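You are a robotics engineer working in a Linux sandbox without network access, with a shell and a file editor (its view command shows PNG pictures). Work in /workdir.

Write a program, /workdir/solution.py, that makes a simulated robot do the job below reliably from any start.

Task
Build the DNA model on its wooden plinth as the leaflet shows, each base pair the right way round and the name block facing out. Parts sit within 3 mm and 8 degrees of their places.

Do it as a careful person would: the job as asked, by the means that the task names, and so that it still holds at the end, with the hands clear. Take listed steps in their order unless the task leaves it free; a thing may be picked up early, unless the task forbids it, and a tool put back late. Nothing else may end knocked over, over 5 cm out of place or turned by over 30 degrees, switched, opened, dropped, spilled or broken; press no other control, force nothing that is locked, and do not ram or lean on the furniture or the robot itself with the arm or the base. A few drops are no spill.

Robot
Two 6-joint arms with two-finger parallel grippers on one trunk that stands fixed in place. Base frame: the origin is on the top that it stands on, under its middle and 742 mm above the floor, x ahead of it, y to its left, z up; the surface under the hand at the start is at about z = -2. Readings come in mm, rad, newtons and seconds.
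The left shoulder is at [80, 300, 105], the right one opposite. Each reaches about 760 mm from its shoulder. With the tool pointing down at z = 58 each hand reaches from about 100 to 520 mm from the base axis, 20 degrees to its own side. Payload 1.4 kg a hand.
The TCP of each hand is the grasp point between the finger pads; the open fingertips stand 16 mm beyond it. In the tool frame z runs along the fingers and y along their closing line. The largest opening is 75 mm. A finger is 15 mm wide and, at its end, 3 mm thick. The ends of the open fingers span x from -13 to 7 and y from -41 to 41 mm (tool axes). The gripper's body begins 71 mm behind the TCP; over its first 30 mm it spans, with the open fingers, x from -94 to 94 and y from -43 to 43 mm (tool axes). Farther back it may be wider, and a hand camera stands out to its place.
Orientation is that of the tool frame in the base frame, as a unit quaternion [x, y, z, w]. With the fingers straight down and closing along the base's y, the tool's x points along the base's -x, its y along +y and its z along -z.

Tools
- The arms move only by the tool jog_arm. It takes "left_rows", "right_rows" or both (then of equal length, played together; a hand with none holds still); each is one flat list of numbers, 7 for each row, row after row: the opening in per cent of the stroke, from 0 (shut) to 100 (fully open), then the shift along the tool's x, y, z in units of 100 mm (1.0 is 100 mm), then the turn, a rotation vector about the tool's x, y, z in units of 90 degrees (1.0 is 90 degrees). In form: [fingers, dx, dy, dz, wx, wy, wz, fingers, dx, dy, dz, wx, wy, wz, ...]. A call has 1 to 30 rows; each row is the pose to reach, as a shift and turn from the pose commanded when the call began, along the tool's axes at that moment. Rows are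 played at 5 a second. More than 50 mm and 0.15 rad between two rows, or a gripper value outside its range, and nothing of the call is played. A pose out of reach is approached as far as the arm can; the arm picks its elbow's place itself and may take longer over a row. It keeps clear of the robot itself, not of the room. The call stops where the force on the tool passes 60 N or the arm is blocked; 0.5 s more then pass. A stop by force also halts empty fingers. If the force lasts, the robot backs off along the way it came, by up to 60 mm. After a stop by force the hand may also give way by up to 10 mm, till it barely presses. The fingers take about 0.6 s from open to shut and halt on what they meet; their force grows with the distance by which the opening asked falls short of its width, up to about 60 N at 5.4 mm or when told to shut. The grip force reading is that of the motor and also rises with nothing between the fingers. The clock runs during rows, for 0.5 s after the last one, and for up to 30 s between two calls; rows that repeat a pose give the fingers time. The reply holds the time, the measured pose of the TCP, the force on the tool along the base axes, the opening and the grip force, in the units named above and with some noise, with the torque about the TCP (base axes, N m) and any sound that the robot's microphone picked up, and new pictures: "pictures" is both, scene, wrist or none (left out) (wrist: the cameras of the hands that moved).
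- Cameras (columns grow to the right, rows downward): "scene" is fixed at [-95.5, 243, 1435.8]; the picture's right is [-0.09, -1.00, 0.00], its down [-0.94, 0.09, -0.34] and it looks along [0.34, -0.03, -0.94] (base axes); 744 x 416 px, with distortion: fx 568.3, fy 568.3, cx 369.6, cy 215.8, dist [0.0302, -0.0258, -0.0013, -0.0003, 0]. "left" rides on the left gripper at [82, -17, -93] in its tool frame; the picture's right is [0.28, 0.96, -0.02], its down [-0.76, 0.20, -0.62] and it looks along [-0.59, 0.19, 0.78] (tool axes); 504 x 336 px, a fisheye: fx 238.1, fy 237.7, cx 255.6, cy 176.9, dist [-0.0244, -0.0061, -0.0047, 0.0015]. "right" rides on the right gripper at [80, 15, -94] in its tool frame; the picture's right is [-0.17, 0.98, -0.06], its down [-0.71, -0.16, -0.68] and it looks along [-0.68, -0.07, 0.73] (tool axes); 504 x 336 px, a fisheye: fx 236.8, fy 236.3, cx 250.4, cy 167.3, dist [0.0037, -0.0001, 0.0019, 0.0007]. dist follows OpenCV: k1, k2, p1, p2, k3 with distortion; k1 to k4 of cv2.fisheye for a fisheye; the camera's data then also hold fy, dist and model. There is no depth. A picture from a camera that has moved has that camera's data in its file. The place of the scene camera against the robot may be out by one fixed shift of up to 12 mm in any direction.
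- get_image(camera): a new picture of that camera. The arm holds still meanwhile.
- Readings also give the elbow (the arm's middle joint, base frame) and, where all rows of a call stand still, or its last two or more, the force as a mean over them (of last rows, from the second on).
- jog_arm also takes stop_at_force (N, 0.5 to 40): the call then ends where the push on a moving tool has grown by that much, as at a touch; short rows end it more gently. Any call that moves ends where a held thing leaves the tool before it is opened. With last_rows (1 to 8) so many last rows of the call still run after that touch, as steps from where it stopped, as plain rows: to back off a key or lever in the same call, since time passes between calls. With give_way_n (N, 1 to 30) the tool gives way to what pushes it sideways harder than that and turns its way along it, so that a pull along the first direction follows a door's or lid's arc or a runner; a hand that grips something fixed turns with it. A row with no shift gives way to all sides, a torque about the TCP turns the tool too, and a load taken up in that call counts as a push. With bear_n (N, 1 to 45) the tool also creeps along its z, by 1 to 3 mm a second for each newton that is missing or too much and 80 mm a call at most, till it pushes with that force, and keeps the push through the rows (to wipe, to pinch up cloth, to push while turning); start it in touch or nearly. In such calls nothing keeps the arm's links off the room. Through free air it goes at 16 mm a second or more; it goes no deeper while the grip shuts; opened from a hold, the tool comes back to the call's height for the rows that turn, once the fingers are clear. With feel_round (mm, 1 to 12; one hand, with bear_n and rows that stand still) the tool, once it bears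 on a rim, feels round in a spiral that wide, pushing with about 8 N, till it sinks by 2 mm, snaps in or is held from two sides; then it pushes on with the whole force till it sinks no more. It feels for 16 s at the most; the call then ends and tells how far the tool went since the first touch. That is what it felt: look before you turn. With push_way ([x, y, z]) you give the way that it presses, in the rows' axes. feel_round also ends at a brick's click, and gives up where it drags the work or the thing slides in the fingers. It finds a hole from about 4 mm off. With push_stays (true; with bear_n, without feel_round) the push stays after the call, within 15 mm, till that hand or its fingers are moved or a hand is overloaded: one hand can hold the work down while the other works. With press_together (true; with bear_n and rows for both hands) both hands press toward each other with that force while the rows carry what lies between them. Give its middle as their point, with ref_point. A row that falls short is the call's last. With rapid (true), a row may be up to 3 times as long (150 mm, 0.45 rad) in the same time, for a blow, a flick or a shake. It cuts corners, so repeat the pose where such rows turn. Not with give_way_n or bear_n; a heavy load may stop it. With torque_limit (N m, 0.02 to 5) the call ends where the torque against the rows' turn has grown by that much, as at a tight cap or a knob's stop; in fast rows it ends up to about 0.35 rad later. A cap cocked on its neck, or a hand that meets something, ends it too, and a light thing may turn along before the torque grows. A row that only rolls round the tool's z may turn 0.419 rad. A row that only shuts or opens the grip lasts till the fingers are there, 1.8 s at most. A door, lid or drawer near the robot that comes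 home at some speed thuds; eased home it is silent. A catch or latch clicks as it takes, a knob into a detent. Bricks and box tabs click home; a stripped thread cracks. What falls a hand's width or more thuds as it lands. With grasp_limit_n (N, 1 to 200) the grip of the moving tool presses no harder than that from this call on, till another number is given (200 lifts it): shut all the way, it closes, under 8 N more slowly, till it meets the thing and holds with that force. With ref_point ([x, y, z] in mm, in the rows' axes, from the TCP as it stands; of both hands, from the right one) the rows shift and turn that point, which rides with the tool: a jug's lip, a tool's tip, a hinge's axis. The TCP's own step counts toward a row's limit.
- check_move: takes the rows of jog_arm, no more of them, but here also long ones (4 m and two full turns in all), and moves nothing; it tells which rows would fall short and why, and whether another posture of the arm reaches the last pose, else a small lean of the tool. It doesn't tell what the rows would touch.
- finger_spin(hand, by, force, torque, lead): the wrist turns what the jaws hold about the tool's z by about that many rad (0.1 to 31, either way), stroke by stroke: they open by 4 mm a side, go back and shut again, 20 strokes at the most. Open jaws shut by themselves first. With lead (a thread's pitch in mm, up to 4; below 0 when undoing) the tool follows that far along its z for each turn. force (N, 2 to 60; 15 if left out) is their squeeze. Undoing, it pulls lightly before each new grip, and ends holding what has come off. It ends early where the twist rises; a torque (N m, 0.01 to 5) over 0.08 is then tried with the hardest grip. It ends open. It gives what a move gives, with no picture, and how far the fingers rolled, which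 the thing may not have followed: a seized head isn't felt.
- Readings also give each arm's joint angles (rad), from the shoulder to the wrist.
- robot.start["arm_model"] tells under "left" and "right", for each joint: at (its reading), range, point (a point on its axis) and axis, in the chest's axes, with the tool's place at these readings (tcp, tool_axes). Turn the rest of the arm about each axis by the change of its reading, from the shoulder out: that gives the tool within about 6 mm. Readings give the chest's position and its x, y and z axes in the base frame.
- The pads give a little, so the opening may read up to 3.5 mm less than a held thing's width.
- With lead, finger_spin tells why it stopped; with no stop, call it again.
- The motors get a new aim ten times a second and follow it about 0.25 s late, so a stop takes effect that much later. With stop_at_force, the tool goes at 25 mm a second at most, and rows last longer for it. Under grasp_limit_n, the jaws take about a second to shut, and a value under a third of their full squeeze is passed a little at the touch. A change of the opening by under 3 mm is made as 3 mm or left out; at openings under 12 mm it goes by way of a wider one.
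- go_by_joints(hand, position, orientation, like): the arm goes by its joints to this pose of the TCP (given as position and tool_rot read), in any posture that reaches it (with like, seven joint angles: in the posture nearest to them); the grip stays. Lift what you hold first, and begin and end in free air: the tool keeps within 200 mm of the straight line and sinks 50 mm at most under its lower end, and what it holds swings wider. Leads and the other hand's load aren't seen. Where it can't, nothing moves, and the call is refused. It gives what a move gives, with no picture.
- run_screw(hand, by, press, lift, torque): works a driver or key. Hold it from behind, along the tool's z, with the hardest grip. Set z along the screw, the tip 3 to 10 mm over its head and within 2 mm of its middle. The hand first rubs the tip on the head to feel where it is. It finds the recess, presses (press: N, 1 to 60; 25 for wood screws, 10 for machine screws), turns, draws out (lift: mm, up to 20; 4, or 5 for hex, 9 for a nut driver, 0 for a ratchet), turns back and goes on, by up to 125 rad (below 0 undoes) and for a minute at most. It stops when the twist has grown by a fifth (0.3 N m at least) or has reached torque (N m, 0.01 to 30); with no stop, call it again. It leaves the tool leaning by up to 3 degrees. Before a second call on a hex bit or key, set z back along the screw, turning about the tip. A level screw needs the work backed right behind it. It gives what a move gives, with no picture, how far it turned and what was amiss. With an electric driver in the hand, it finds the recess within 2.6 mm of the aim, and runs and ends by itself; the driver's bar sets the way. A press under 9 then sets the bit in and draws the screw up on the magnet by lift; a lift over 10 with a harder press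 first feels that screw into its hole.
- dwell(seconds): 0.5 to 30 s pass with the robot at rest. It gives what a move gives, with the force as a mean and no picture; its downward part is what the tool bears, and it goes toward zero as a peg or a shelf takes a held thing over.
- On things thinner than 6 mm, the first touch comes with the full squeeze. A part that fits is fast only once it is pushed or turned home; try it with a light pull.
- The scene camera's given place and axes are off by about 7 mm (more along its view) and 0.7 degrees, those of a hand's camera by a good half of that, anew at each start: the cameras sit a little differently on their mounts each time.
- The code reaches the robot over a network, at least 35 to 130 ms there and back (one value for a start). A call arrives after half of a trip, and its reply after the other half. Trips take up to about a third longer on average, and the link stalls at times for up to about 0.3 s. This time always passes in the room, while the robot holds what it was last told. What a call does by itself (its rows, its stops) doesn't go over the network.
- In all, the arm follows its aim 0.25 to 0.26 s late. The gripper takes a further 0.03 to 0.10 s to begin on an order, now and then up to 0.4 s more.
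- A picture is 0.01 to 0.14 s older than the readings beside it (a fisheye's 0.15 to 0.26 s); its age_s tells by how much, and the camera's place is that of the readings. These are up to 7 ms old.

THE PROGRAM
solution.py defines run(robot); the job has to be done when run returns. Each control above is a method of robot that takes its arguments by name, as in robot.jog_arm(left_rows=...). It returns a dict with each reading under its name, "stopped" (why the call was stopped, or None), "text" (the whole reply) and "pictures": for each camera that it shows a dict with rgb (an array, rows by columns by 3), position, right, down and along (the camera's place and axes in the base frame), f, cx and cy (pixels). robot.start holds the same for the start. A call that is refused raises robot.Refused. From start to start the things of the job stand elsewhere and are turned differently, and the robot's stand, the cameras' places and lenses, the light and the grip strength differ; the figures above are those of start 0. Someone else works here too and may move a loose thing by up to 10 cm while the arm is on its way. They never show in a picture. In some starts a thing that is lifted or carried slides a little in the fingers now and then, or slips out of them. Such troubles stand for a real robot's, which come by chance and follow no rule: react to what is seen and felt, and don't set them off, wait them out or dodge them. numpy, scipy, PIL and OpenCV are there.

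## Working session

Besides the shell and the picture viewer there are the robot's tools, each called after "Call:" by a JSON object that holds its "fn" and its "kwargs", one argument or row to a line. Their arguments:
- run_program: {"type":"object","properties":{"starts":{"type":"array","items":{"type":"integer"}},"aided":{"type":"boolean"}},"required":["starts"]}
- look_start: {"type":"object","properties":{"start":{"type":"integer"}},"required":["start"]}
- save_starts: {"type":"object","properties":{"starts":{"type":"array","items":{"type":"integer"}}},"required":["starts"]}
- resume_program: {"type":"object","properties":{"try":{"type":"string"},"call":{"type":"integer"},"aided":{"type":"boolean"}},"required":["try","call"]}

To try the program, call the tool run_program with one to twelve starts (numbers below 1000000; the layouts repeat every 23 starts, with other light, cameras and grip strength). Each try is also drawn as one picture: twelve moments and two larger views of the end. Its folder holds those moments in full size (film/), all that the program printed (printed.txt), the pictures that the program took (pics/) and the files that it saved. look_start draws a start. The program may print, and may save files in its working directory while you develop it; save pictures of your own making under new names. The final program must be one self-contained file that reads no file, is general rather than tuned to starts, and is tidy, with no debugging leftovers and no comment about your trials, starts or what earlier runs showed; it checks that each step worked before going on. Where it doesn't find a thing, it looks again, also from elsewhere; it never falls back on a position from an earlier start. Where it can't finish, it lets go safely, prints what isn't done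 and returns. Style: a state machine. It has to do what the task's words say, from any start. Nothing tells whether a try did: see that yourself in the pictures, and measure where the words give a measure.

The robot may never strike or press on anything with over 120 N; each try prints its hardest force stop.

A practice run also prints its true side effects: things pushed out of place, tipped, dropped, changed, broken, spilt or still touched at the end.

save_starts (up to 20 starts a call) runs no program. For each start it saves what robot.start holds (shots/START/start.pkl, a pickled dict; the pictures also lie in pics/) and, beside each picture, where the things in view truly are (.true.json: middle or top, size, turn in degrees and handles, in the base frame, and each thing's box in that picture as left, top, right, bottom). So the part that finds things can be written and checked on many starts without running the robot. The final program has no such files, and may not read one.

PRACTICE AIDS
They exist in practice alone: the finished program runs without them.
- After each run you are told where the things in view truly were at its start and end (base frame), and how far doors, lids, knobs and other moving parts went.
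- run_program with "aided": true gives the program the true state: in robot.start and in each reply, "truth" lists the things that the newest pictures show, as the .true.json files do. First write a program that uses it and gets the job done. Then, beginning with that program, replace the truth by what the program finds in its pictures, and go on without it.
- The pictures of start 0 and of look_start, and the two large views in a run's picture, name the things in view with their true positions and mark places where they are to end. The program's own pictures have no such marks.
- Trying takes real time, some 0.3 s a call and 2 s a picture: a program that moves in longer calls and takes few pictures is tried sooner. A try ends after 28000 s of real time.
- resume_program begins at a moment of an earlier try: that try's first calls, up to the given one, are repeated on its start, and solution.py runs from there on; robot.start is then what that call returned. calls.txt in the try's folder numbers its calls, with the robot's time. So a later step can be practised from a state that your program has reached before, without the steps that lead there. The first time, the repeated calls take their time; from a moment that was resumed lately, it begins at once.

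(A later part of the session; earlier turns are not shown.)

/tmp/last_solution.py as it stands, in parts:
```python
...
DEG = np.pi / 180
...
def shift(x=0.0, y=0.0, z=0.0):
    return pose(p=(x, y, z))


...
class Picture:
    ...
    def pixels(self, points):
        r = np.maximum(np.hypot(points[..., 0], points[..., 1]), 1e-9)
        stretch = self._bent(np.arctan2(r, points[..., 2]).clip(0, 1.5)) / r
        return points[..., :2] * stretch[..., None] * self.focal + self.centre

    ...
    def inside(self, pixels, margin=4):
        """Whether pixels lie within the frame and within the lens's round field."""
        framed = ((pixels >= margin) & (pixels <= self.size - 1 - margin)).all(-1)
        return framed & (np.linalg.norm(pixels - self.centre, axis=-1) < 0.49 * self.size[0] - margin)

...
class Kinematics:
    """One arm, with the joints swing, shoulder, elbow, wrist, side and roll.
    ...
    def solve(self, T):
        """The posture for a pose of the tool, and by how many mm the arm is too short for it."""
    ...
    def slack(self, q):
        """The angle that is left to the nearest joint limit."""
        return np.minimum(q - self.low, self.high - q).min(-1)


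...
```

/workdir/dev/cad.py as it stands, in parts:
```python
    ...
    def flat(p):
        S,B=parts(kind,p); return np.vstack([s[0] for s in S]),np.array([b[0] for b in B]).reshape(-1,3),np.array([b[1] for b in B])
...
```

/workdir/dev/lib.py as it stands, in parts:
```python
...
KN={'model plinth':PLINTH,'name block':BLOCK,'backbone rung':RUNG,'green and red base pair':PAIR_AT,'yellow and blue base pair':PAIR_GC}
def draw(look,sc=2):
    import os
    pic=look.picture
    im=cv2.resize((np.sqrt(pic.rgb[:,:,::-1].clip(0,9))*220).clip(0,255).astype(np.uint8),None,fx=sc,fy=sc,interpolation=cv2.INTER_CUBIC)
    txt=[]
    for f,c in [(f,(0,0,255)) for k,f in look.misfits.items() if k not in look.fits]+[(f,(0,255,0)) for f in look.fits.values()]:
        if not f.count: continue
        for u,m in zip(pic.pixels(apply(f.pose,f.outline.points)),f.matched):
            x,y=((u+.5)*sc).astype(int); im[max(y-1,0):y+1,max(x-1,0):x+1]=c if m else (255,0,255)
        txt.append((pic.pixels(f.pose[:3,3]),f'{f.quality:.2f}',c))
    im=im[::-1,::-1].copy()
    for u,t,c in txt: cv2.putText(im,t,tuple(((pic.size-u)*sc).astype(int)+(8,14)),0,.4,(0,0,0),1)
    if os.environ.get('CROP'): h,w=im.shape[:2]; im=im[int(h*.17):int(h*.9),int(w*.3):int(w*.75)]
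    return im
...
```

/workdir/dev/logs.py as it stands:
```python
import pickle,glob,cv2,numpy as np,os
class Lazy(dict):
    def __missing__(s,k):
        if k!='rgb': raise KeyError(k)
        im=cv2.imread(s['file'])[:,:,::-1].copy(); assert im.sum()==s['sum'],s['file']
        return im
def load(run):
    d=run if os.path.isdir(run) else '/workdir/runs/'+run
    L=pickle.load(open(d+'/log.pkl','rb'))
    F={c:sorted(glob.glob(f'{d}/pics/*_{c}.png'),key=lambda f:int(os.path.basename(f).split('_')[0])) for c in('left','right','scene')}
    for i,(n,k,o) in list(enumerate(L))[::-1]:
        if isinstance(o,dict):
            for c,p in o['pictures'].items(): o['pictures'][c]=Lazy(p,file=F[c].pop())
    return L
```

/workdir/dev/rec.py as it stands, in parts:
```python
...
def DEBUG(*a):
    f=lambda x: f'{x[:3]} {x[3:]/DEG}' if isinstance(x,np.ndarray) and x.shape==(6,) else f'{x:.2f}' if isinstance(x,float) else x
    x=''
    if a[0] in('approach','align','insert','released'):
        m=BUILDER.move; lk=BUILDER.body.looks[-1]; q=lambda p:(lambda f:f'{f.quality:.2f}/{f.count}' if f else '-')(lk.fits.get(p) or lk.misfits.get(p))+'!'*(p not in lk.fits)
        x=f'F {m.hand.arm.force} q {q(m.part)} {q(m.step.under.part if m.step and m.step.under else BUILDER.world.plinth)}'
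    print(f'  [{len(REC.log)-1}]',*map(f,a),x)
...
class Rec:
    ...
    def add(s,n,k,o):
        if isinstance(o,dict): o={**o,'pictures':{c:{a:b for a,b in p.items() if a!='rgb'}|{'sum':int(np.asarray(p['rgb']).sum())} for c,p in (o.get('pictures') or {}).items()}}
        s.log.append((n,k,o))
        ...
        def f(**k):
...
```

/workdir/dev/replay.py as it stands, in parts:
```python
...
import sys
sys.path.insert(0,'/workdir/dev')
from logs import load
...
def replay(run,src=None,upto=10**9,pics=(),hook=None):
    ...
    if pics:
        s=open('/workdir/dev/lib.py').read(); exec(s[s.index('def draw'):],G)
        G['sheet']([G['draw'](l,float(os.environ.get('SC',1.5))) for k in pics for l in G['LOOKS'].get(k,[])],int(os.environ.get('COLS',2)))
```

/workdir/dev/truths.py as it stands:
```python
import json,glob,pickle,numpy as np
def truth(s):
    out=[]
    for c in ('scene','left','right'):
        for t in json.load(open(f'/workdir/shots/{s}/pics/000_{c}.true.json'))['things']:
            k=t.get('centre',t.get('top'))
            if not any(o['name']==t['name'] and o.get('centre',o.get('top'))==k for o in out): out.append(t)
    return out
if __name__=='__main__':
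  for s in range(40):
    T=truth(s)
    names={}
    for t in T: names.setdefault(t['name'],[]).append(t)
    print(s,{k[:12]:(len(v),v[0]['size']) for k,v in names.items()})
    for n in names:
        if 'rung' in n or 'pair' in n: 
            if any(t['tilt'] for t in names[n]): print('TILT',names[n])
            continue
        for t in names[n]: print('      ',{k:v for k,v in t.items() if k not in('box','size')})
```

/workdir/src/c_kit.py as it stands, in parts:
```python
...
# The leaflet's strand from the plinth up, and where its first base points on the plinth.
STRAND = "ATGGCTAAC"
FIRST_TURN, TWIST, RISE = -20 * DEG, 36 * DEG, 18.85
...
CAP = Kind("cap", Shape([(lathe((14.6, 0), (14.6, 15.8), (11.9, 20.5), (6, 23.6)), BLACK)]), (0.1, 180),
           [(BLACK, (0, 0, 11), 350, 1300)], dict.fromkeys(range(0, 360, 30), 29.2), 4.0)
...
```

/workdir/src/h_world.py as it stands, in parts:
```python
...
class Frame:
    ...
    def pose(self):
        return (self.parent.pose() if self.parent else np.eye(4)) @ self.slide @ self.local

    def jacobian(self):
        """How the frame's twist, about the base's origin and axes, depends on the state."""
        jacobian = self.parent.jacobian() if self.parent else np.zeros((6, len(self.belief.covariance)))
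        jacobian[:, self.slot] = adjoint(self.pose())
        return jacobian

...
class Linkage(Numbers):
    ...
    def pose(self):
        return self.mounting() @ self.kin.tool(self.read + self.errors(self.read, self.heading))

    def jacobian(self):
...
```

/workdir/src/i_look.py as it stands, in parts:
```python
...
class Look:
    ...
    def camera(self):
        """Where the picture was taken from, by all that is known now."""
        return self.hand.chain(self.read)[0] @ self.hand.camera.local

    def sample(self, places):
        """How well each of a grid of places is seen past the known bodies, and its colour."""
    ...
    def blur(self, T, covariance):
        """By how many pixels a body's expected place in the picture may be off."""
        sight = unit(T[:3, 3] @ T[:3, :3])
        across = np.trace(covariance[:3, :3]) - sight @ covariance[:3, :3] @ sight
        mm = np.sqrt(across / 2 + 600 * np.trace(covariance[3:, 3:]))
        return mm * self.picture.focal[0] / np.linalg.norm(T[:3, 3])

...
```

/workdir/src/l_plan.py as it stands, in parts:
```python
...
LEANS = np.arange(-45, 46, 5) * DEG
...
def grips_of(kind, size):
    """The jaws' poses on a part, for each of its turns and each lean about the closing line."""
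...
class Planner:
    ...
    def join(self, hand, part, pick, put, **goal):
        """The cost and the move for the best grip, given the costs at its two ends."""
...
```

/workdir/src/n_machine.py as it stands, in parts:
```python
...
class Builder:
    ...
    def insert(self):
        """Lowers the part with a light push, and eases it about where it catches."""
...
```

View /workdir/view/a.png

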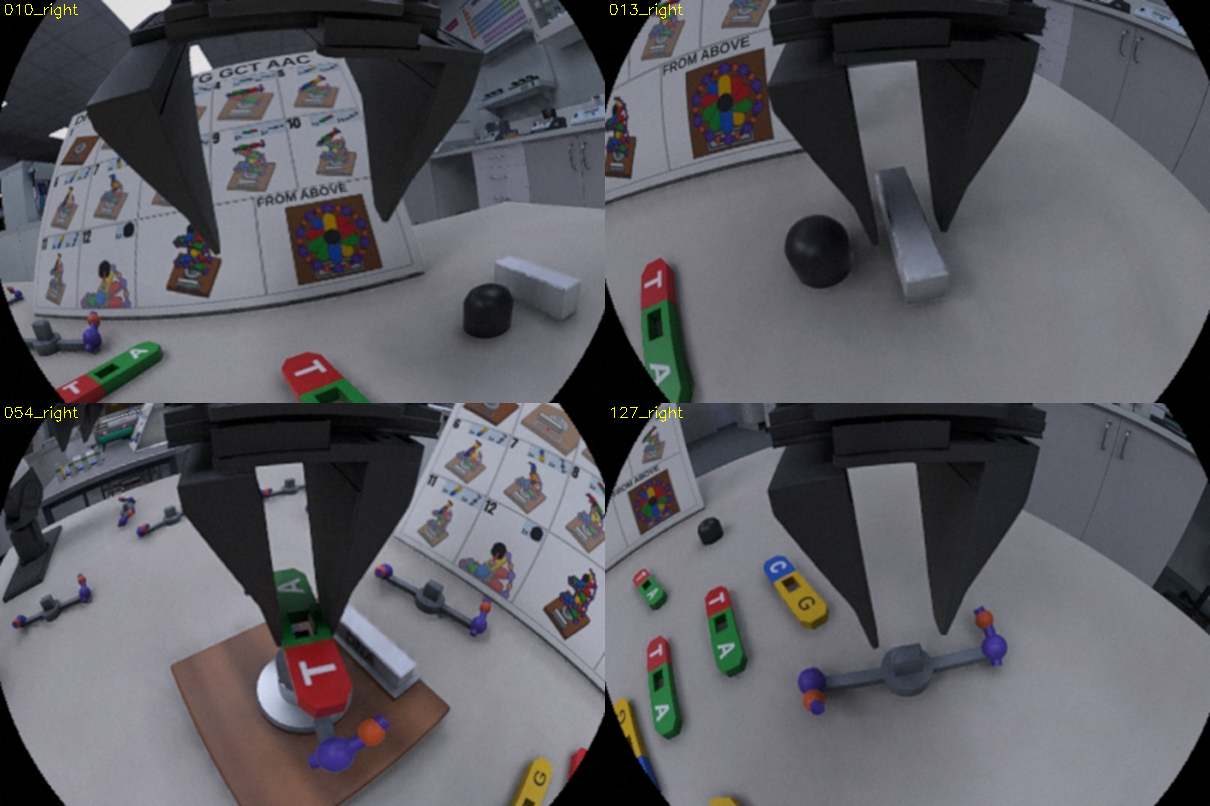

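```bash
cd /workdir && cat > /tmp/r3.py <<'E'
import sys; sys.path.insert(0,'/workdir/dev')
from replay import *
import io,pickle
for run,c in [a.split(':') for a in sys.argv[1:]]:
    out=[]
    def hook(G,R,look):
        W=look.world; b=[p for p in W.parts if p.kind is G['BLOCK']]
        if not b or b[0] not in look.fits: return
        b=b[0]; T=G['inverse'](look.hand.camera.pose())@b.pose(); eye=G['inverse'](T)[:3,3]; side=np.sign(eye[1])
        x,z=np.meshgrid(np.arange(-38,38.1,.5)*-side,np.arange(22,-3.1,-.5))
        face=np.stack([x,np.full(x.shape,side*8),z],-1)*W.size
        P=G['apply'](T,face)
        im=look.picture.sample(look.picture.pixels(P)).mean(2)
        bodies,scene=look.scene(); vis=(G['trace'](scene,G['unit'](P.reshape(-1,3)))[1]==bodies.index(b)).reshape(im.shape)&look.picture.inside(look.picture.pixels(P))
        out.append(dict(run=run,i=R.i,im=im,eye=eye,side=side,vis=vis))
    so=sys.stdout; sys.stdout=io.StringIO(); replay(run,hook=hook,upto=int(c)); sys.stdout=so
    pickle.dump(out,open(f'/tmp/faces_{run}.pkl','wb'))
E
(python /tmp/r3.py 012_start3:60 012_start4:60 011_start6:40 014_start15:20 014_start16:20 & python /tmp/r3.py 012_start6:60 012_start10:60 011_start10:40 014_start18:20 014_start19:20; wait)
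cat > /tmp/f.py <<'E'
import pickle,glob,numpy as np,cv2
S=[s for f in sorted(glob.glob('/tmp/faces_*.pkl')) for s in pickle.load(open(f,'rb'))]
for s in S: d=np.linalg.norm(s['eye']); s['d']=d; s['c']=(abs(s['eye'][1])-8)/d; s['m']=s['c']*(190/d)**2
S=[s for s in S if s['vis'][12:36,44:108].mean()>.97]
S.sort(key=lambda s:-s['m']); print(len(S))
if __name__=='__main__':
  ims=[]
  for s in S[:48]:
    im=cv2.resize((s['im']*220).clip(0,255).astype(np.uint8),None,fx=1.6,fy=1.6); im=np.pad(im,((14,0),(0,4)))
    cv2.putText(im,f"{s['run'][1:3]}/{s['run'][9:]} {s['i']} s{s['side']:.0f} d{s['d']:.0f} c{s['c']:.2f}",(0,11),0,.45,255); ims.append(im)
  cv2.imwrite('/workdir/view/a.png',np.vstack([np.hstack(ims[k:k+6]) for k in range(0,48,6)]))
E
python /tmp/f.py
```

```text
132
```

View /workdir/view/a.png

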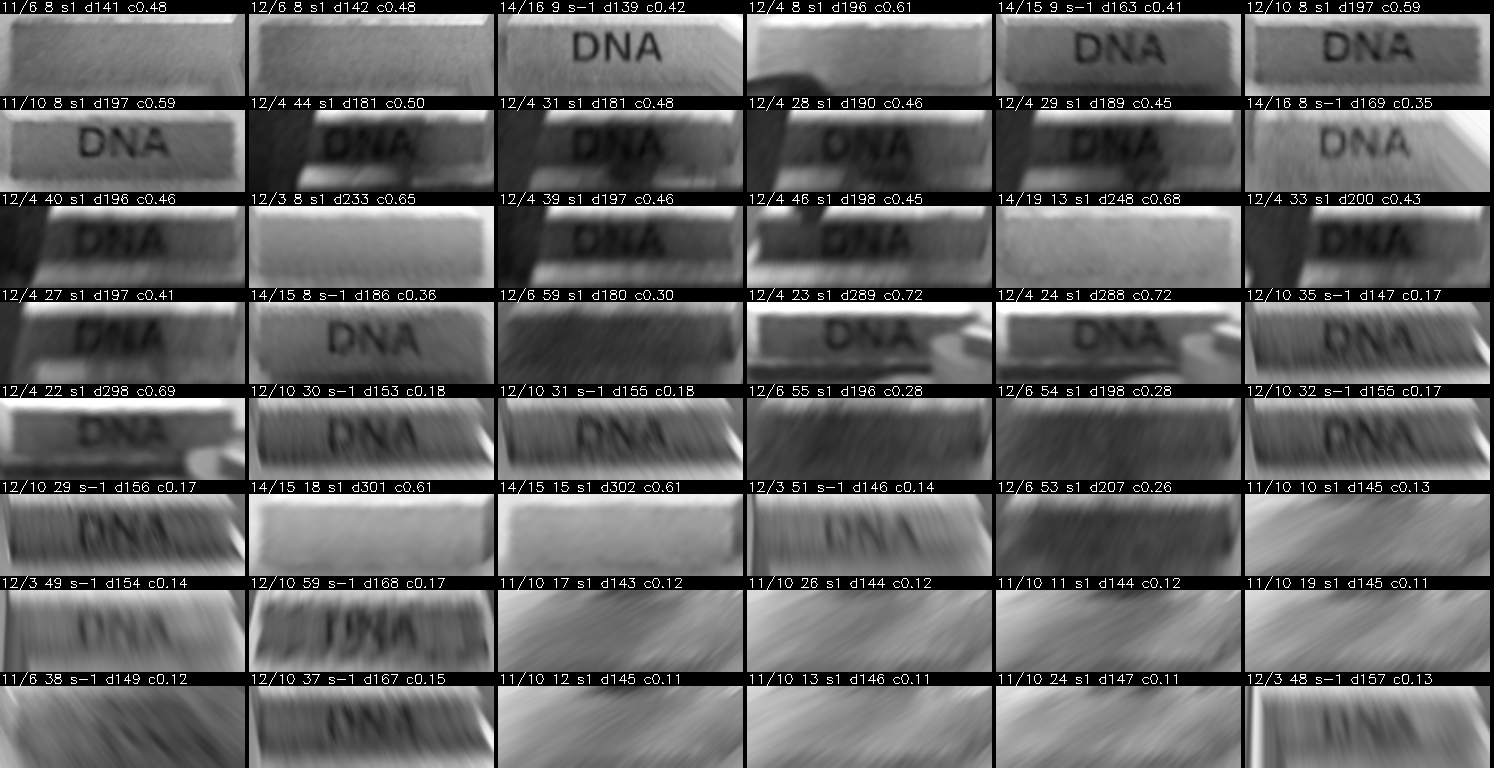

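```bash
cd /workdir && cat > /tmp/g.py <<'E'
__name__='x'; exec(open('/tmp/f.py').read())
NAME=([(0,0),(0,17),(8,17),(13,12),(13,5),(8,0),(0,0)],[(19,17),(19,0),(31,17),(31,0)],[(37,17),(45,0),(53,17)],[(40,11),(50,11)])
def strokes(sh):
    sh=cv2.GaussianBlur(sh.astype(np.float32),(0,0),1.2)
    return sh-cv2.blur(sh,(13,1))
t=np.ones((20,70),np.float32); cv2.polylines(t,[np.add(l,(8,1)) for l in NAME],False,0,2); t=strokes(cv2.GaussianBlur(t,(0,0),1.5))
for s in S[:44]:
    a=strokes(np.log(s['im'].clip(.02)))[7:37,33:120]
    n=cv2.matchTemplate(a,t,cv2.TM_CCOEFF_NORMED); c=cv2.matchTemplate(a,t,cv2.TM_CCOEFF)/(t**2).sum(); k=n.argmax()
    print(f"{s['run'][1:3]}/{s['run'][9:]} {s['i']} m{s['m']:.2f} ncc {n.max():.2f} c {c.flat[k]:.2f}",[int(v) for v in np.unravel_index(k,n.shape)],end=' | ' if s['i']%2 else '\n')
E
python /tmp/g.py
```

```text
132
11/6 8 m0.87 ncc 0.30 c 0.02 [10, 2]
12/6 8 m0.87 ncc 0.35 c 0.03 [8, 4]
14/16 9 m0.79 ncc 0.86 c 1.42 [3, 8] | 12/4 8 m0.57 ncc 0.28 c 0.03 [0, 12]
14/15 9 m0.56 ncc 0.88 c 0.88 [5, 11] | 12/10 8 m0.55 ncc 0.87 c 0.90 [3, 10]
11/10 8 m0.55 ncc 0.88 c 0.91 [3, 11]
12/4 44 m0.55 ncc 0.86 c 0.83 [4, 9]
12/4 31 m0.52 ncc 0.80 c 0.84 [4, 8] | 12/4 28 m0.46 ncc 0.84 c 0.70 [4, 9]
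12/4 29 m0.45 ncc 0.83 c 0.72 [5, 8] | 14/16 8 m0.44 ncc 0.91 c 0.76 [3, 8]
12/4 40 m0.43 ncc 0.84 c 0.63 [4, 9]
12/3 8 m0.43 ncc 0.29 c 0.01 [9, 17]
12/4 39 m0.43 ncc 0.85 c 0.67 [4, 9] | 12/4 46 m0.41 ncc 0.81 c 0.59 [5, 8]
14/19 13 m0.40 ncc 0.17 c 0.01 [3, 11] | 12/4 33 m0.39 ncc 0.85 c 0.78 [5, 8] | 12/4 27 m0.38 ncc 0.81 c 0.63 [4, 9] | 14/15 8 m0.37 ncc 0.87 c 0.73 [5, 11]
12/6 59 m0.33 ncc 0.15 c 0.02 [4, 8] | 12/4 23 m0.31 ncc 0.85 c 0.53 [3, 10] | 12/4 24 m0.31 ncc 0.87 c 0.52 [3, 10]
12/10 35 m0.29 ncc 0.82 c 0.66 [5, 11] | 12/4 22 m0.28 ncc 0.85 c 0.43 [4, 11]
12/10 30 m0.27 ncc 0.82 c 0.71 [6, 11]
12/10 31 m0.27 ncc 0.78 c 0.60 [6, 11] | 12/6 55 m0.26 ncc 0.20 c 0.03 [10, 3] | 12/6 54 m0.26 ncc 0.27 c 0.05 [0, 0]
12/10 32 m0.26 ncc 0.81 c 0.71 [6, 11]
12/10 29 m0.25 ncc 0.78 c 0.66 [6, 11] | 14/15 18 m0.24 ncc 0.24 c 0.01 [10, 3]
14/15 15 m0.24 ncc 0.22 c 0.01 [0, 15] | 12/3 51 m0.24 ncc 0.77 c 0.43 [6, 10] | 12/6 53 m0.22 ncc 0.26 c 0.04 [7, 12] | 11/10 10 m0.22 ncc 0.16 c 0.01 [0, 16]
12/3 49 m0.21 ncc 0.77 c 0.42 [6, 10] | 12/10 59 m0.21 ncc 0.76 c 0.67 [7, 10] | 11/10 17 m0.21 ncc 0.16 c 0.01 [3, 8] | 11/10 26 m0.20 ncc 0.18 c 0.01 [0, 17]
11/10 11 m0.20 ncc 0.07 c 0.00 [6, 11] | 11/10 19 m0.20 ncc 0.10 c 0.01 [10, 11] | 11/6 38 m0.20 ncc 0.07 c 0.01 [0, 17]
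12/10 37 m0.20 ncc 0.76 c 0.58 [6, 11] | 
```

```bash
cd /workdir && python - <<'E'
import pickle
L=pickle.load(open('runs/012_start6/log.pkl','rb'))
o=[x[2] for x in L if isinstance(x[2],dict) and x[2].get('truth')]
print(len(o)); t=o[-60]['truth']; print(type(t),len(t)); print(t[0] if isinstance(t,list) else t); print(t[2]); print(t[3])
print({x['name'] for a in o for x in a['truth']})
E
grep -n "MOVE.*cap" runs/012_*/trace.txt | cut -c1-110
```

```text
572
<class 'list'> 16
{'name': 'model plinth', 'centre': [294.0, 204.0, 24.0], 'size': [143.0, 143.0, 54.0], 'yaw': -96.0, 'tilt': 0, 'foot_top_z': [-3.0, 51.0]}
{'name': 'backbone rung', 'centre': [294.0, 204.0, 76.0], 'size': [129.0, 49.0, 26.0], 'yaw': -83.0, 'tilt': 0, 'foot_top_z': [62.0, 89.0]}
{'name': 'green and red base pair', 'centre': [294.0, 204.0, 172.0], 'size': [90.0, 22.0, 9.0], 'yaw': 88.0, 'tilt': 0, 'foot_top_z': [167.0, 176.0]}
{'backbone rung', 'green and red base pair', 'yellow and blue base pair', 'model plinth', 'name block'}
runs/012_start10/trace.txt:238:[314] t=725 MOVE right cap [ 247. -611.   -7.] -> cap w 29.2 lean -20
runs/012_start10/trace.txt:264:[361] t=839 MOVE right cap [301. -41.  -7.] -> cap w 29.2 lean -20
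runs/012_start10/trace.txt:292:[410] t=952 MOVE right cap [ 401. -322.   -7.] -> cap w 29.2 lean -20
runs/012_start10/trace.txt:319:[458] t=1065 MOVE right cap [302. -39.  -7.] -> cap w 29.2 lean -20
runs/012_start10/trace.txt:326:[465] t=1079 MOVE right cap [301. -38.  -6.] -> cap w 29.2 lean -20
runs/012_start10/trace.txt:350:[510] t=1186 MOVE right cap [300. -41.  -7.] -> cap w 29.2 lean -20
runs/012_start10/trace.txt:376:[557] t=1296 MOVE right cap [261. -38.  -7.] -> cap w 29.2 lean -20
runs/012_start10/trace.txt:406:[608] t=1411 MOVE right cap [ 419. -321.   -7.] -> cap w 29.2 lean -20
runs/012_start10/trace.txt:434:[657] t=1525 MOVE right cap [ 401. -320.   -7.] -> cap w 29.2 lean -20
runs/012_start10/trace.txt:456:[700] t=1626 MOVE right cap [300. -42.  -7.] -> cap w 29.2 lean -20
runs/012_start10/trace.txt:483:[748] t=1739 MOVE right cap [ 400. -320.   -7.] -> cap w 29.2 lean -20
runs/012_start3/trace.txt:203:[264] t=630 MOVE right cap [ 456. -716.   -8.] -> cap w 28.2 lean -30
runs/012_start3/trace.txt:244:[334] t=808 MOVE right cap [228.  28.  -8.] -> cap w 28.2 lean -15
runs/012_start4/trace.txt:206:[283] t=682 MOVE right cap [ 463. -418.   -7.] -> cap w 27.7 lean -15
runs/012_start4/trace.txt:239:[338] t=820 MOVE right cap [ 424. -280.   -7.] -> cap w 27.7 lean -15
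runs/012_start4/trace.txt:245:[351] t=855 MOVE right cap [269.   3.  -7.] -> cap w 27.7 lean -15
runs/012_start4/trace.txt:252:[365] t=892 MOVE right cap [248.   3.  -7.] -> cap w 27.7 lean -15
runs/012_start4/trace.txt:259:[372] t=908 MOVE right cap [248.   2.  -7.] -> cap w 27.7 lean -15
runs/012_start4/trace.txt:266:[379] t=922 MOVE right cap [248.   3.  -7.] -> cap w 27.7 lean -15
runs/012_start4/trace.txt:273:[393] t=957 MOVE right cap [245. -21.  -7.] -> cap w 27.7 lean -15
runs/012_start4/trace.txt:280:[407] t=994 MOVE right cap [228.  23.  -7.] -> cap w 27.7 lean -15
runs/012_start4/trace.txt:291:[416] t=1012 MOVE right cap [249.  25.  -7.] -> cap w 27.7 lean -15
runs/012_start4/trace.txt:296:[427] t=1040 MOVE right cap [241. -19.  -7.] -> cap w 27.7 lean -15
runs/012_start6/trace.txt:206:[282] t=697 MOVE left cap [ 471. -102.   -3.] -> cap w 29.7 lean -40
runs/012_start6/trace.txt:211:[292] t=725 MOVE left cap [300.  59.  -3.] -> cap w 29.7 lean -15
runs/012_start6/trace.txt:216:[302] t=752 MOVE left cap [320.  60.  -3.] -> cap w 29.7 lean -15
runs/012_start6/trace.txt:222:[313] t=779 MOVE left cap [402. 341.  -3.] -> cap w 29.7 lean -15
runs/012_start6/trace.txt:229:[325] t=808 MOVE left cap [302.  38.  -3.] -> cap w 29.7 lean -15
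runs/012_start6/trace.txt:236:[337] t=841 MOVE left cap [320.  61.  -3.] -> cap w 29.7 lean -15
runs/012_start6/trace.txt:242:[348] t=870 MOVE left cap [320.  61.  -3.] -> cap w 29.7 lean -15
runs/012_start6/trace.txt:264:[391] t=973 MOVE left cap [422. 280.  -3.] -> cap w 29.7 lean -20
runs/012_start6/trace.txt:289:[437] t=1082 MOVE left cap [422. 341.  -3.] -> cap w 29.7 lean -20
runs/012_start6/trace.txt:313:[482] t=1185 MOVE left cap [400. 339.  -3.] -> cap w 29.7 lean -20
runs/012_start6/trace.txt:340:[530] t=1296 MOVE left cap [379. 320.  -3.] -> cap w 29.7 lean -20
```

```bash
cd /workdir && cat > dev/judge.py <<'E'
# judge.py RUN[:call]...: true offsets of the built parts (aided logs)
import pickle,sys,numpy as np
for a in sys.argv[1:]:
    run,*c=a.split(':'); L=pickle.load(open(f'/workdir/runs/{run}/log.pkl','rb'))[:int(c[0]) if c else None]
    T=[x[2]['truth'] for x in L if isinstance(x[2],dict) and x[2].get('truth')]
    P=[x for t in T for x in t if x['name']=='model plinth'][-1]; s=P['size'][0]/140; got={}
    y=np.radians(P['yaw']); R=np.array([[np.cos(y),np.sin(y)],[-np.sin(y),np.cos(y)]])
    for t in T[-6:]:
        for x in t:
            d=R@np.subtract(x['centre'],P['centre'])[:2]; z=(x['foot_top_z'][0]-P['foot_top_z'][0])/s
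            if z<10 or np.hypot(*d)>70: continue
            w=lambda a,p:round((a+p/2)%p-p/2)
            if 'block' in x['name']: got[-1]=f"blk({d[0]:.0f},{d[1]+53*s:.0f},{w(x['yaw']-P['yaw'],360)})"; continue
            pair='pair' in x['name']; k=round((z-46.1-9.7*pair)/18.85)
            if not 0<=k<9: continue
            b='ATGGCTAAC'[k]; e=w(x['yaw']-P['yaw']+20-36*k-180*(b in 'TC'),360 if pair else 180)
            got[2*k+pair]=f"{'rp'[pair]}{k+1}({d[0]:.0f},{d[1]:.0f},{e}{',T%d'%x['tilt'] if x['tilt'] else ''})"+'WRONG'*(pair and ('green' in x['name'])!=(b in 'AT'))
    print(run,' '.join(got[k] for k in sorted(got)).replace('-0,','0,'))
E
python dev/judge.py 012_start3:264 012_start4:283 012_start6:282 012_start10:314; sed -n 206,215p runs/012_start6/trace.txt | cut -c1-120; cat src/d_view.py | sed -n '/^class Outline/,$p'
```

```text
012_start3 blk(0,0,0) r1(0,0,1) p1(0,0,1) r2(-1,0,1) p2(0,0,1) r3(-1,0,1) p3(-1,0,1) r4(-1,0,1) r5(0,1,1) p5(0,1,1) r7(0,1,1) p7(0,1,1) p8(0,0,1) r9(0,1,1) p9(-1,1,1)
012_start4 blk(0,-1,-180) r1(0,0,0) p1(0,0,0) r2(0,0,0) p2(0,0,0) r3(0,-1,-1) p3(0,-1,-1) p4(0,-1,-1) r5(0,-1,-1) p5(-1,-1,-1) r7(-1,-1,-1) p7(-1,-2,-1) r8(-1,-2,-1) p8(-1,-2,-1) r9(-1,-2,-1)
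012_start6 blk(1,-1,0) r1(-1,0,1) p1(-1,0,0) r2(-1,0,1) r3(-1,0,1) p3(-1,0,1) r4(-1,-1,1) p4(0,-1,1) r5(-1,-1,1) p5(-1,-1,1) r6(-1,-1,1) p6(-1,-1,1) r7(-1,-1,1) p7(-1,-1,1) p8(-1,-1,2)
012_start10 blk(-1,0,0) r1(-1,0,0) p1(-1,-1,1) r2(-1,-1,-1) p2(-1,-1,-1) r3(-1,-1,-1) p3(0,-1,-1) r4(-1,-1,-1) r5(-1,-1,-1) p5(-1,-1,-1) r7(0,-1,-1) p7(0,-1,-1) p8(0,-1,-2) r9(0,-1,-2) p9(0,-1,-2)
[282] t=697 MOVE left cap [ 471. -102.   -3.] -> cap w 29.7 lean -40
  [283] approach [ 1.49  0.12 36.89] 1.00 
  [284] approach [-0.22  0.23 -0.16] 1.00 
Setback: the seat for cap does not show
  [292] direct cost 1.09 ideal 0.33 
[292] t=725 MOVE left cap [300.  59.  -3.] -> cap w 29.7 lean -15
  [293] approach [-1.46 -0.54 32.79] 1.00 
  [294] approach [ 1.57 -0.14  0.89] 1.00 
Setback: the seat for cap does not show
  [302] direct cost 1.11 ideal 0.33 
class Outline:
    """The edge points of one scene entry that should show, and the colour step across each."""

    def __init__(self, picture, scene, number, up, least_step=0.2):
        shape, T, size = scene[number]
        points, ways, solids = shape.contour(inverse(T)[:3, 3] / size)
        seen = apply(T, points * size)
        pixels = picture.pixels(seen)
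        framed = np.flatnonzero(picture.inside(pixels))
        cells = np.floor(pixels[framed] / 2.0) @ (1, 1000) + solids[framed] * 1e6
        keep = framed[np.unique(cells, return_index=True)[1]]
        points, seen, pixels, solids = points[keep], seen[keep], pixels[keep], solids[keep]
        across = unit(picture.pixels(seen + 0.1 * ways[keep] @ T[:3, :3].T) - pixels)[:, ::-1] * (1, -1)
        probes = pixels + np.array([0.0, -0.4, 0.4, -2.0, 2.0])[:, None, None] * across
        depth, entry, solid, material, normal = (
            a.reshape(5, len(points), *a.shape[1:])
            for a in trace(scene, picture.rays(probes.reshape(-1, 2))))
        far, upward = np.linalg.norm(seen, axis=1), normal @ up
        # The upright faces of the plinth's steel fittings mirror its wood.
        material[(material == STEEL) & (upward < 0.3)] = WOOD
        shade = np.where(entry < 0, 1.0, 0.62 + 0.38 * upward.clip(-0.3))
        colour = PAINT[material] * shade[..., None]
        step, wide_step = colour[2] - colour[1], colour[4] - colour[3]
        # Of two pale faces either may look lighter; only grey plastic is never lighter than the table.
        pale = (np.isin(material, (WHITE, TABLE, STEEL, GREY)).all(0)
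                & ((entry[1] != entry[2]) | ((normal[1] * normal[2]).sum(1) < 0.8)))
        either_way = pale & (material == WHITE).any(0)
        step[either_way] = wide_step[either_way] = 0.35
        good = ((depth[0] > far - 1.5) & (depth[1:3].min(0) > far - 8.0)
                & ((entry[1:3] == number) & (solid[1:3] == solids)).any(0)
                & (material != UNKNOWN).all(0) & (material[1:3] == material[3:5]).all(0)
                & (np.linalg.norm([step, wide_step], axis=2) > least_step).all(0))
        self.points, self.across, self.step = points[good] * size, across[good], wide_step[good]
        self.pale, self.either_way = pale[good], either_way[good]
        self.pixels_per_mm = picture.focal[0] / far[good]
        self.trust = np.select([pale, material[1] == material[2]], [0.4, 0.25], 1.0)[good]
        self.solids = solids[good]  # DEBUG

    def _probe(self):
        """Weights that turn a colour difference into a share of the expected step."""
        probe = self.step - 0.6 * self.step.mean(1, keepdims=True)
        return probe / (probe * self.step).sum(1, keepdims=True)

    def hunt(self, picture, T, covariance):
        """The twist, of many drawn from the covariance, that lays most points on their edges."""
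        chance = np.random.default_rng(0)
        some = chance.permutation(len(self.points))[:80]
        points, across, probe = self.points[some], self.across[some], self._probe()[some]
        best = mean = np.zeros(6)
        for reach in (3.5, 3.0, 2.5, 2.0, 1.5):
            twists = np.vstack([best, chance.multivariate_normal(mean, covariance, 300)])
            turns = Rotation.from_rotvec(twists[:, 3:]).as_matrix()
            pixels = picture.pixels(apply(T, points @ turns.transpose(0, 2, 1) + twists[:, None, :3]))
            step = picture.sample(pixels + reach * across) - picture.sample(pixels - reach * across)
            step = (step * probe).sum(2)
            score = np.where(self.either_way[some], np.abs(step), step).clip(0, 0.6) @ self.trust[some]
            elite = twists[np.argsort(-score)[:20]]
            best, mean, covariance = elite[0], elite[:8].mean(0), np.cov(elite.T) + 0.05 * covariance
        return best

    def search(self, picture, T, span):
        """Where each edge point shows within span pixels, and how clearly, from 0 to 1."""
        pixels = picture.pixels(apply(T, self.points))
        offsets = np.arange(-span - 3.5, span + 3.51, 0.5)
        line = pixels[:, None] + offsets[:, None] * self.across[:, None]
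        stretch = np.where(self.pale, 2.0, 0.6) * self.pixels_per_mm
        along = self.across[:, None, ::-1] * (1, -1) * stretch.clip(0.8)[:, None, None]
        colours = np.mean([picture.sample(line + share * along) for share in np.linspace(-1, 1, 5)], axis=0)
        profile = np.einsum("nkc,nc->nk", colours, self._probe())
        slope = (profile[:, 4:] - profile[:, :-4] + profile[:, 3:-1] - profile[:, 1:-3]) / 3
        slope[self.either_way] = np.abs(slope[self.either_way])
        # A faint edge stands out from the soft shadows around it by being sharp.
        slope[self.pale] = 2.5 * white_tophat(slope[self.pale], size=(1, 13))
        peak, before, after = slope[:, 5:-5], slope[:, 4:-6], slope[:, 6:-4]
        offsets = offsets[7:-7]
        score = np.minimum(peak, 0.4) * (1 - 0.5 * (offsets / (span + 0.5)) ** 2)
        score = np.where((peak >= before) & (peak > after), score, 0.0)
        rows, best = np.arange(len(pixels)), score.argmax(1)
        peak, before, after = peak[rows, best], before[rows, best], after[rows, best]
        fine = 0.25 * (after - before) / np.maximum(2 * peak - before - after, 1e-6)
        clarity = (score[rows, best] > 0) * (peak > 0.09) * np.minimum(peak / 0.2, 1.0)
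        return pixels + (offsets[best] + fine.clip(-0.5, 0.5))[:, None] * self.across, clarity

    def misfit(self, picture, T, targets):
        """Each point's distance from its edge in pixels, and its slope by a twist of the body."""
        seen = apply(T, self.points)
        nudged = picture.pixels(seen + 0.01 * np.vstack([np.zeros(3), T[:3, :3].T])[:, None])
        off = ((nudged - targets) * self.across).sum(2)
        slope = (off[1:] - off[0]).T / 0.01
        return off[0], np.hstack([slope, np.cross(self.points, slope)])


class Fit:
    """A body's pose in the camera, fitted to the picture from a guess with a known covariance."""

    EDGE_NOISE = 0.35
    FEWEST_POINTS = 14

    def __init__(self, picture, scene, number, up, covariance, hunt=False):
        scene = list(scene)
        shape, guess, self.size = scene[number]
        self.pose, self.quality, self.count = guess, 0.0, 0
        stiffness = np.linalg.inv(covariance)
        for spans in ((), (3, 2), (2,)) if hunt else ((4, 3, 2), (2,)):
            scene[number] = (shape, self.pose, self.size)
            self.outline = outline = Outline(picture, scene, number, up)
            if len(outline.points) < self.FEWEST_POINTS:
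                return
            if not spans:
                self.pose = guess @ from_twist(outline.hunt(picture, guess, covariance))
            for span in spans:
                targets, clarity = outline.search(picture, self.pose, span)
                for width in (0.6 * span, 0.3 * span):
                    off, slope = outline.misfit(picture, self.pose, targets)
                    weight = clarity * outline.trust / (1 + (off / width) ** 2) ** 2 / width ** 2
                    drift = to_twist(inverse(guess) @ self.pose)
                    twist = np.linalg.solve((slope.T * weight) @ slope + stiffness,
                                            -(slope.T * weight) @ off - stiffness @ drift)
                    self.pose = self.pose @ from_twist(twist)
        off, slope = outline.misfit(picture, self.pose, targets)
        weight = clarity * outline.trust / (1 + (off / 0.6) ** 2) ** 2
        # Neighbouring points share their errors, so many of them count for only a few.
        weight /= self.EDGE_NOISE ** 2 * max(1.0, weight.sum() / 25)
        self.information, self.pull = (slope.T * weight) @ slope, -(slope.T * weight) @ off
        self.covariance = np.linalg.inv(self.information + stiffness)
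        self.matched = (clarity > 0) & (np.abs(off) < 0.7 + 0.3 * outline.pixels_per_mm)
        self.count = len(off)
        self.quality = self.matched @ outline.trust / outline.trust.sum()

    def turned(self, yaw):
        """The same fit for a body that looks alike after this turn about its z."""
        twin, change = copy.copy(self), adjoint(turn(z=yaw))
        twin.pose, twin.pull = self.pose @ turn(z=yaw), change.T @ self.pull
        twin.information = change.T @ self.information @ change
        twin.covariance = change.T @ self.covariance @ change
        return twin
```

```bash
cd /workdir && cat > /tmp/r4.py <<'E'
import sys; sys.path.insert(0,'/workdir/dev')
from replay import *
import io
run=sys.argv[1]; cs=list(map(int,sys.argv[2:])); out=[]
def hook(G,R,look):
    if R.i not in cs: return
    W=look.world
    out.append(f'{R.i} '+' '.join(f"{p.kind.name[0]}{p.local[2,3]:.0f}({p.local[0,3]:.1f},{p.local[1,3]:.1f}):"+(lambda f:f'{f.quality:.2f}/{f.count}' if f else '-')(look.fits.get(p) or look.misfits.get(p))+'!'*(p not in look.fits) for p in sorted(W.parts,key=lambda p:-p.local[2,3]) if p.built_in or p is W.plinth))
so=sys.stdout; sys.stdout=io.StringIO(); G=replay(run,hook=hook,upto=max(cs),pics=cs); sys.stdout=so
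print('\n'.join(out))
s=open('/workdir/dev/lib.py').read(); exec(s[s.index('def draw'):],G)
if '6' in run: G['sheet']([G['draw'](l,1.4) for k in cs for l in G['LOOKS'].get(k,[])],2)
E
(python /tmp/r4.py 012_start6 282 287 & python /tmp/r4.py 012_start4 283 > /tmp/b.txt; wait); cat /tmp/b.txt
```

```text
282 r199(-0.7,-1.7):0.45/133! A190(-0.5,-2.0):0.88/87 r180(-0.5,-2.1):0.90/81 A171(-0.2,-1.8):0.89/88 r161(-0.4,-1.6):0.87/81 A152(0.0,-1.6):0.84/41 r142(-0.1,-1.6):0.96/69 G133(-0.0,-1.7):0.34/19! r123(-0.1,-0.9):0.00/0! G114(0.5,-0.6):0.00/0! r104(0.1,-1.0):0.00/0! G95(0.0,-0.3):0.00/0! r85(-0.1,-0.5):0.00/0! A76(-0.4,0.3):0.00/0! r66(0.0,0.2):0.00/0! A57(-0.2,0.0):0.00/0! r47(0.0,0.1):0.00/0! n21(0.2,-54.2):-! p-0(294.3,206.2):0.00/0!
287 G209(-0.7,-2.0):0.97/135 r199(-0.7,-1.7):0.51/90! A190(-0.4,-2.0):0.94/76 r180(-0.5,-2.1):0.73/34 A171(-0.2,-1.9):0.87/44 r161(-0.4,-1.6):0.89/66 A152(-0.0,-1.6):0.00/0! r142(-0.1,-1.5):0.97/31 G133(-0.0,-1.7):0.00/0! r123(-0.1,-0.8):-! G114(0.5,-0.6):-! r104(0.1,-1.0):-! G95(0.0,-0.3):-! r85(-0.1,-0.5):-! A76(-0.4,0.4):-! r66(0.0,0.2):-! A57(-0.2,0.0):-! r47(0.0,0.1):-! n21(0.2,-54.2):-! p-0(294.3,206.4):-!
283 r185(-0.7,-0.8):0.88/108 A177(-0.6,-0.7):0.91/66 r168(-0.5,-0.6):0.78/62 A159(-0.4,-0.6):1.00/71 r150(-0.4,-0.4):0.98/84 A142(-0.0,-0.5):1.00/28 r132(-0.2,-0.4):0.94/72 G124(0.0,-0.4):0.96/32 r115(-0.2,-0.1):0.93/74 G106(-0.1,-0.6):0.00/0! r97(0.2,0.3):0.00/0! G89(0.9,-0.1):0.00/0! r79(0.0,0.5):0.00/0! A71(0.7,0.1):0.00/0! r62(0.4,0.1):0.00/0! A53(-0.3,0.3):0.76/15 r44(0.3,0.3):0.82/17 n20(-0.1,-50.1):0.00/0! p0(335.1,-134.2):0.86/14
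```

View /workdir/view/a.png

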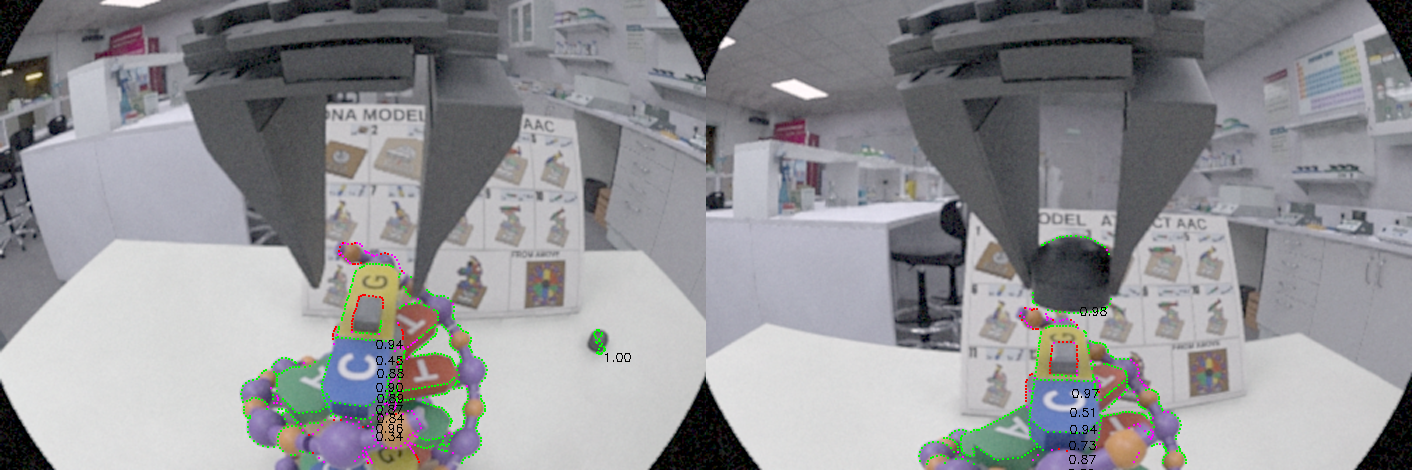

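```bash
cd /workdir && cat > /tmp/p.py <<'E'
exec(open('/workdir/dev/lib.py').read())
import json
L=pickle.load(open('/workdir/runs/014_start15/log.pkl','rb')); kin=Kinematics(L[0][2],'left'); print(kin.low,kin.high,kin.links.tolist(),kin.base)
K=np.array([80,80,80,10,10,10])*1e3
for size in (.93,1.07):
  G=grips_of(CAP,size)[0]; print('lean',(LEANS/DEG).round().astype(int)[7:])
  for r in (170,200,230,260,300,350,400,450,500,550,600):
    P=shift(kin.base[0]+r,kin.base[1],216*size); out=[]
    for g in G[7:]:
        q,short=kin.solve(P@g); d=-kin.jacobian(q,P[:3,3])[2]/K
        F=(np.where(d>0,kin.high-.01-q,q-kin.low-.01)/(np.abs(d)+1e-12)).min()
        out.append('   -   ' if kin.slack(q)<.03 or short else f'{min(F,99):2.0f}/{d[3]*1e4:4.0f}')
    print(r,' '.join(out))
o=[]
for s in range(23):
    t=json.load(open(glob.glob(f'/workdir/shots/{s}/**/*scene*.true.json',recursive=True)[0])); t=t if isinstance(t,list) else list(t.values())[0]
    c=[x for x in t if 'plinth' in x['name']][0]['centre']; o.append(sorted(int(np.hypot(c[0]-kin.base[0],c[1]-y)) for y in (300,-300)))
print(sorted(o))
E
python /tmp/p.py
```

```text
[-3.02 -1.54 -0.21 -1.3  -1.54 -2.06] [2.58 2.06 2.81 1.78 1.54 2.06] [[20.00099997500125, 0.0, 0.0], [0.0, 0.0, 263.9903596724699], [0.0, 0.0, 252.2665653629113], [0.0, 0.0, 74.03781919003778], [0.0, 0.0, 0.0], [44.05070374645351, -0.0028617685703693496, 166.33484170486108]] [ 60. 300. 105.]
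lean [-10  -5   0   5  10  15  20  25  30  35  40  45]
170    -       -       -       -       -       -       -       -       -       -       -       -   
200    -       -       -       -       -       -       -       -       -       -       -       -   
230    -       -       -       -       -       -       -       -       -       -       -       -   
260    -       -       -       -       -       -       -       -       -       -       -       -   
300    -       -       -       -       -       -       -       -       -       -       -       -   
350    -       -       -       -       -       -       -       -       -       -       -       -   
400    -       -       -       -       -       -       -       -       -       -       -       -   
450    -       -       -       -       -       -       -       -       -       -       -       -   
500    -       -       -       -       -       -       -       -       -       -       -       -   
550    -       -       -       -       -       -       -       -       -       -       -       -   
600    -       -       -       -       -       -       -       -       -       -       -       -   
lean [-10  -5   0   5  10  15  20  25  30  35  40  45]
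170    -       -       -       -       -       -       -       -       -       -       -       -   
200    -       -       -       -       -       -       -       -       -       -       -       -   
230    -       -       -       -       -       -       -       -       -       -       -       -   
260    -       -       -       -       -       -       -       -       -       -       -       -   
300    -       -       -       -       -       -       -       -       -       -       -       -   
350    -       -       -       -       -       -       -       -       -       -       -       -   
400    -       -       -       -       -       -       -       -       -       -       -       -   
450    -       -       -       -       -       -       -       -       -       -       -       -   
500    -       -       -       -       -       -       -       -       -       -       -       -   
550    -       -       -       -       -       -       -       -       -       -       -       -   
600    -       -       -       -       -       -       -       -       -       -       -       -   Traceback (most recent call last):
  File "/tmp/p.py", line 17, in <module>
    c=[x for x in t if 'plinth' in x['name']][0]['centre']; o.append(sorted(int(np.hypot(c[0]-kin.base[0],c[1]-y)) for y in (300,-300)))
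                  ^
TypeError: 'float' object is not iterable
```

```bash
cd /workdir && sed -i 's/G\[7:\]/G[9::-1]/; s/\[7:\])/[9::-1])/; s/list(t.values())\[0\]/[v for v in t.values() if isinstance(v,list)][0]/' /tmp/p.py && python /tmp/p.py | tail -n +2
```

```text
lean [  0  -5 -10 -15 -20 -25 -30 -35 -40 -45]
170    -       -       -       -    10/  45 16/  67 19/  88 21/ 109 23/ 128 24/ 147
200    -       -       -    10/  23 21/  45 24/  67 27/  88 28/ 109 29/ 128 30/ 147
230    -       -       -    22/  23 29/  45 31/  67 33/  88 34/ 109 35/ 128 36/ 147
260    -       -       -    28/  23 34/  45 36/  67 37/  88 39/ 109 40/ 128 41/ 147
300    -       -       -    27/  23 36/  45 40/  67 42/  88 43/ 109 45/ 128 46/ 147
350    -       -       -       -    31/  45 40/  67 44/  88 46/ 109 48/ 128 50/ 147
400    -       -       -       -    12/  45 32/  67 41/  88 46/ 109 49/ 128 52/ 147
450    -       -       -       -       -     9/  67 31/  88 41/ 109 47/ 128 52/ 147
500    -       -       -       -       -       -       -    28/ 109 41/ 128 48/ 147
550    -       -       -       -       -       -       -       -       -    39/ 147
600    -       -       -       -       -       -       -       -       -       -   
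lean [  0  -5 -10 -15 -20 -25 -30 -35 -40 -45]
170    -       -       -       -       -       -     8/  88 13/ 109 16/ 128 19/ 147
200    -       -       -       -       -     7/  67 14/  88 19/ 109 22/ 128 24/ 147
230    -       -       -       -       -    13/  67 20/  88 24/ 109 27/ 128 29/ 147
260    -       -       -       -     5/  45 18/  67 24/  88 28/ 109 31/ 128 34/ 147
300    -       -       -       -     6/  45 20/  67 28/  88 32/ 109 36/ 128 38/ 147
350    -       -       -       -       -    18/  67 28/  88 35/ 109 39/ 128 42/ 147
400    -       -       -       -       -     5/  67 24/  88 33/ 109 39/ 128 44/ 147
450    -       -       -       -       -       -     6/  88 26/ 109 36/ 128 43/ 147
500    -       -       -       -       -       -       -       -    26/ 128 38/ 147
550    -       -       -       -       -       -       -       -       -       -   
600    -       -       -       -       -       -       -       -       -       -   
[[176, 555], [201, 555], [206, 570], [220, 592], [224, 505], [234, 552], [252, 555], [255, 457], [255, 586], [262, 544], [266, 568], [267, 548], [271, 543], [282, 596], [294, 506], [295, 583], [301, 561], [310, 654], [316, 576], [320, 515], [329, 488], [341, 557], [378, 471]]
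```

```bash
cd /workdir && cat > /tmp/p2.py <<'E'
exec(open('/workdir/dev/lib.py').read())
L=pickle.load(open('/workdir/runs/014_start15/log.pkl','rb')); kin=Kinematics(L[0][2],'left')
K=np.array([80,80,80,10,10,10])*1e3
for size in (1.07,):
  G=grips_of(CAP,size); print('lean',(LEANS/DEG).round().astype(int)[5::-1])
  for r in (175,220,300,380):
   for t in (0,1,2,3):
    P=shift(kin.base[0]+r,kin.base[1],216*size); out=[]
    for g in G[t,5::-1]:
        q,short=kin.solve(P@g); d=-kin.jacobian(q,P[:3,3])[2]/K
        F=(np.where(d>0,kin.high-.01-q,q-kin.low-.01)/(np.abs(d)+1e-12)).min()
        out.append('     -      ' if kin.slack(q)<.03 or short else f'{min(F,99):2.0f}/{d[3]*1e4:4.0f}/{d[4]*1e4:4.0f}')
    print(r,t*30,' '.join(out))
E
python /tmp/p2.py
```

```text
lean [-20 -25 -30 -35 -40 -45]
175 0      -            -        9/  88/  -0 14/ 109/  -0 17/ 128/  -0 20/ 147/  -0
175 30      -            -            -        3/  79/  43  6/  85/  56  8/  87/  70
175 60      -            -            -            -            -            -      
175 90      -            -            -            -            -            -      
220 0      -       12/  67/  -0 18/  88/  -0 22/ 109/  -0 25/ 128/  -0 28/ 147/  -0
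220 30      -            -       10/  71/  29 16/  84/  39 20/  95/  49 24/ 103/  60
220 60      -            -            -            -            -            -      
220 90      -            -            -            -            -            -      
300 0  6/  45/  -0 20/  67/  -0 28/  88/  -0 32/ 109/  -0 36/ 128/  -0 38/ 147/  -0
300 30      -       11/  56/  18 21/  73/  27 27/  88/  35 32/ 102/  44 37/ 114/  51
300 60      -            -            -            -            -            -      
300 90      -            -            -            -            -            -      
380 0      -       12/  67/  -0 26/  88/  -0 34/ 109/  -0 39/ 128/  -0 43/ 147/  -0
380 30      -            -       17/  74/  26 28/  90/  34 35/ 105/  41 41/ 119/  47
380 60      -            -            -            -            -            -      
380 90      -            -            -            -            -            -      
```

```bash
cd /workdir
python - <<'E'
import sys; sys.path.insert(0,'/workdir/dev')
from logs import load
import numpy as np,cv2
ims=[]
for r in ('013_start6','014_start15','014_start16','014_start18','014_start19','013_start15'):
    L=load('runs/'+r); p=list(L[13][2]['pictures'].values())[0]; im=np.asarray(p['rgb'])[...,::-1]
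    ims.append((255*(im/255.)**.55).astype(np.uint8))
cv2.imwrite('view/a.png',np.vstack([np.hstack(ims[:3]),np.hstack(ims[3:])]))
E
```

```text
(no output)
```

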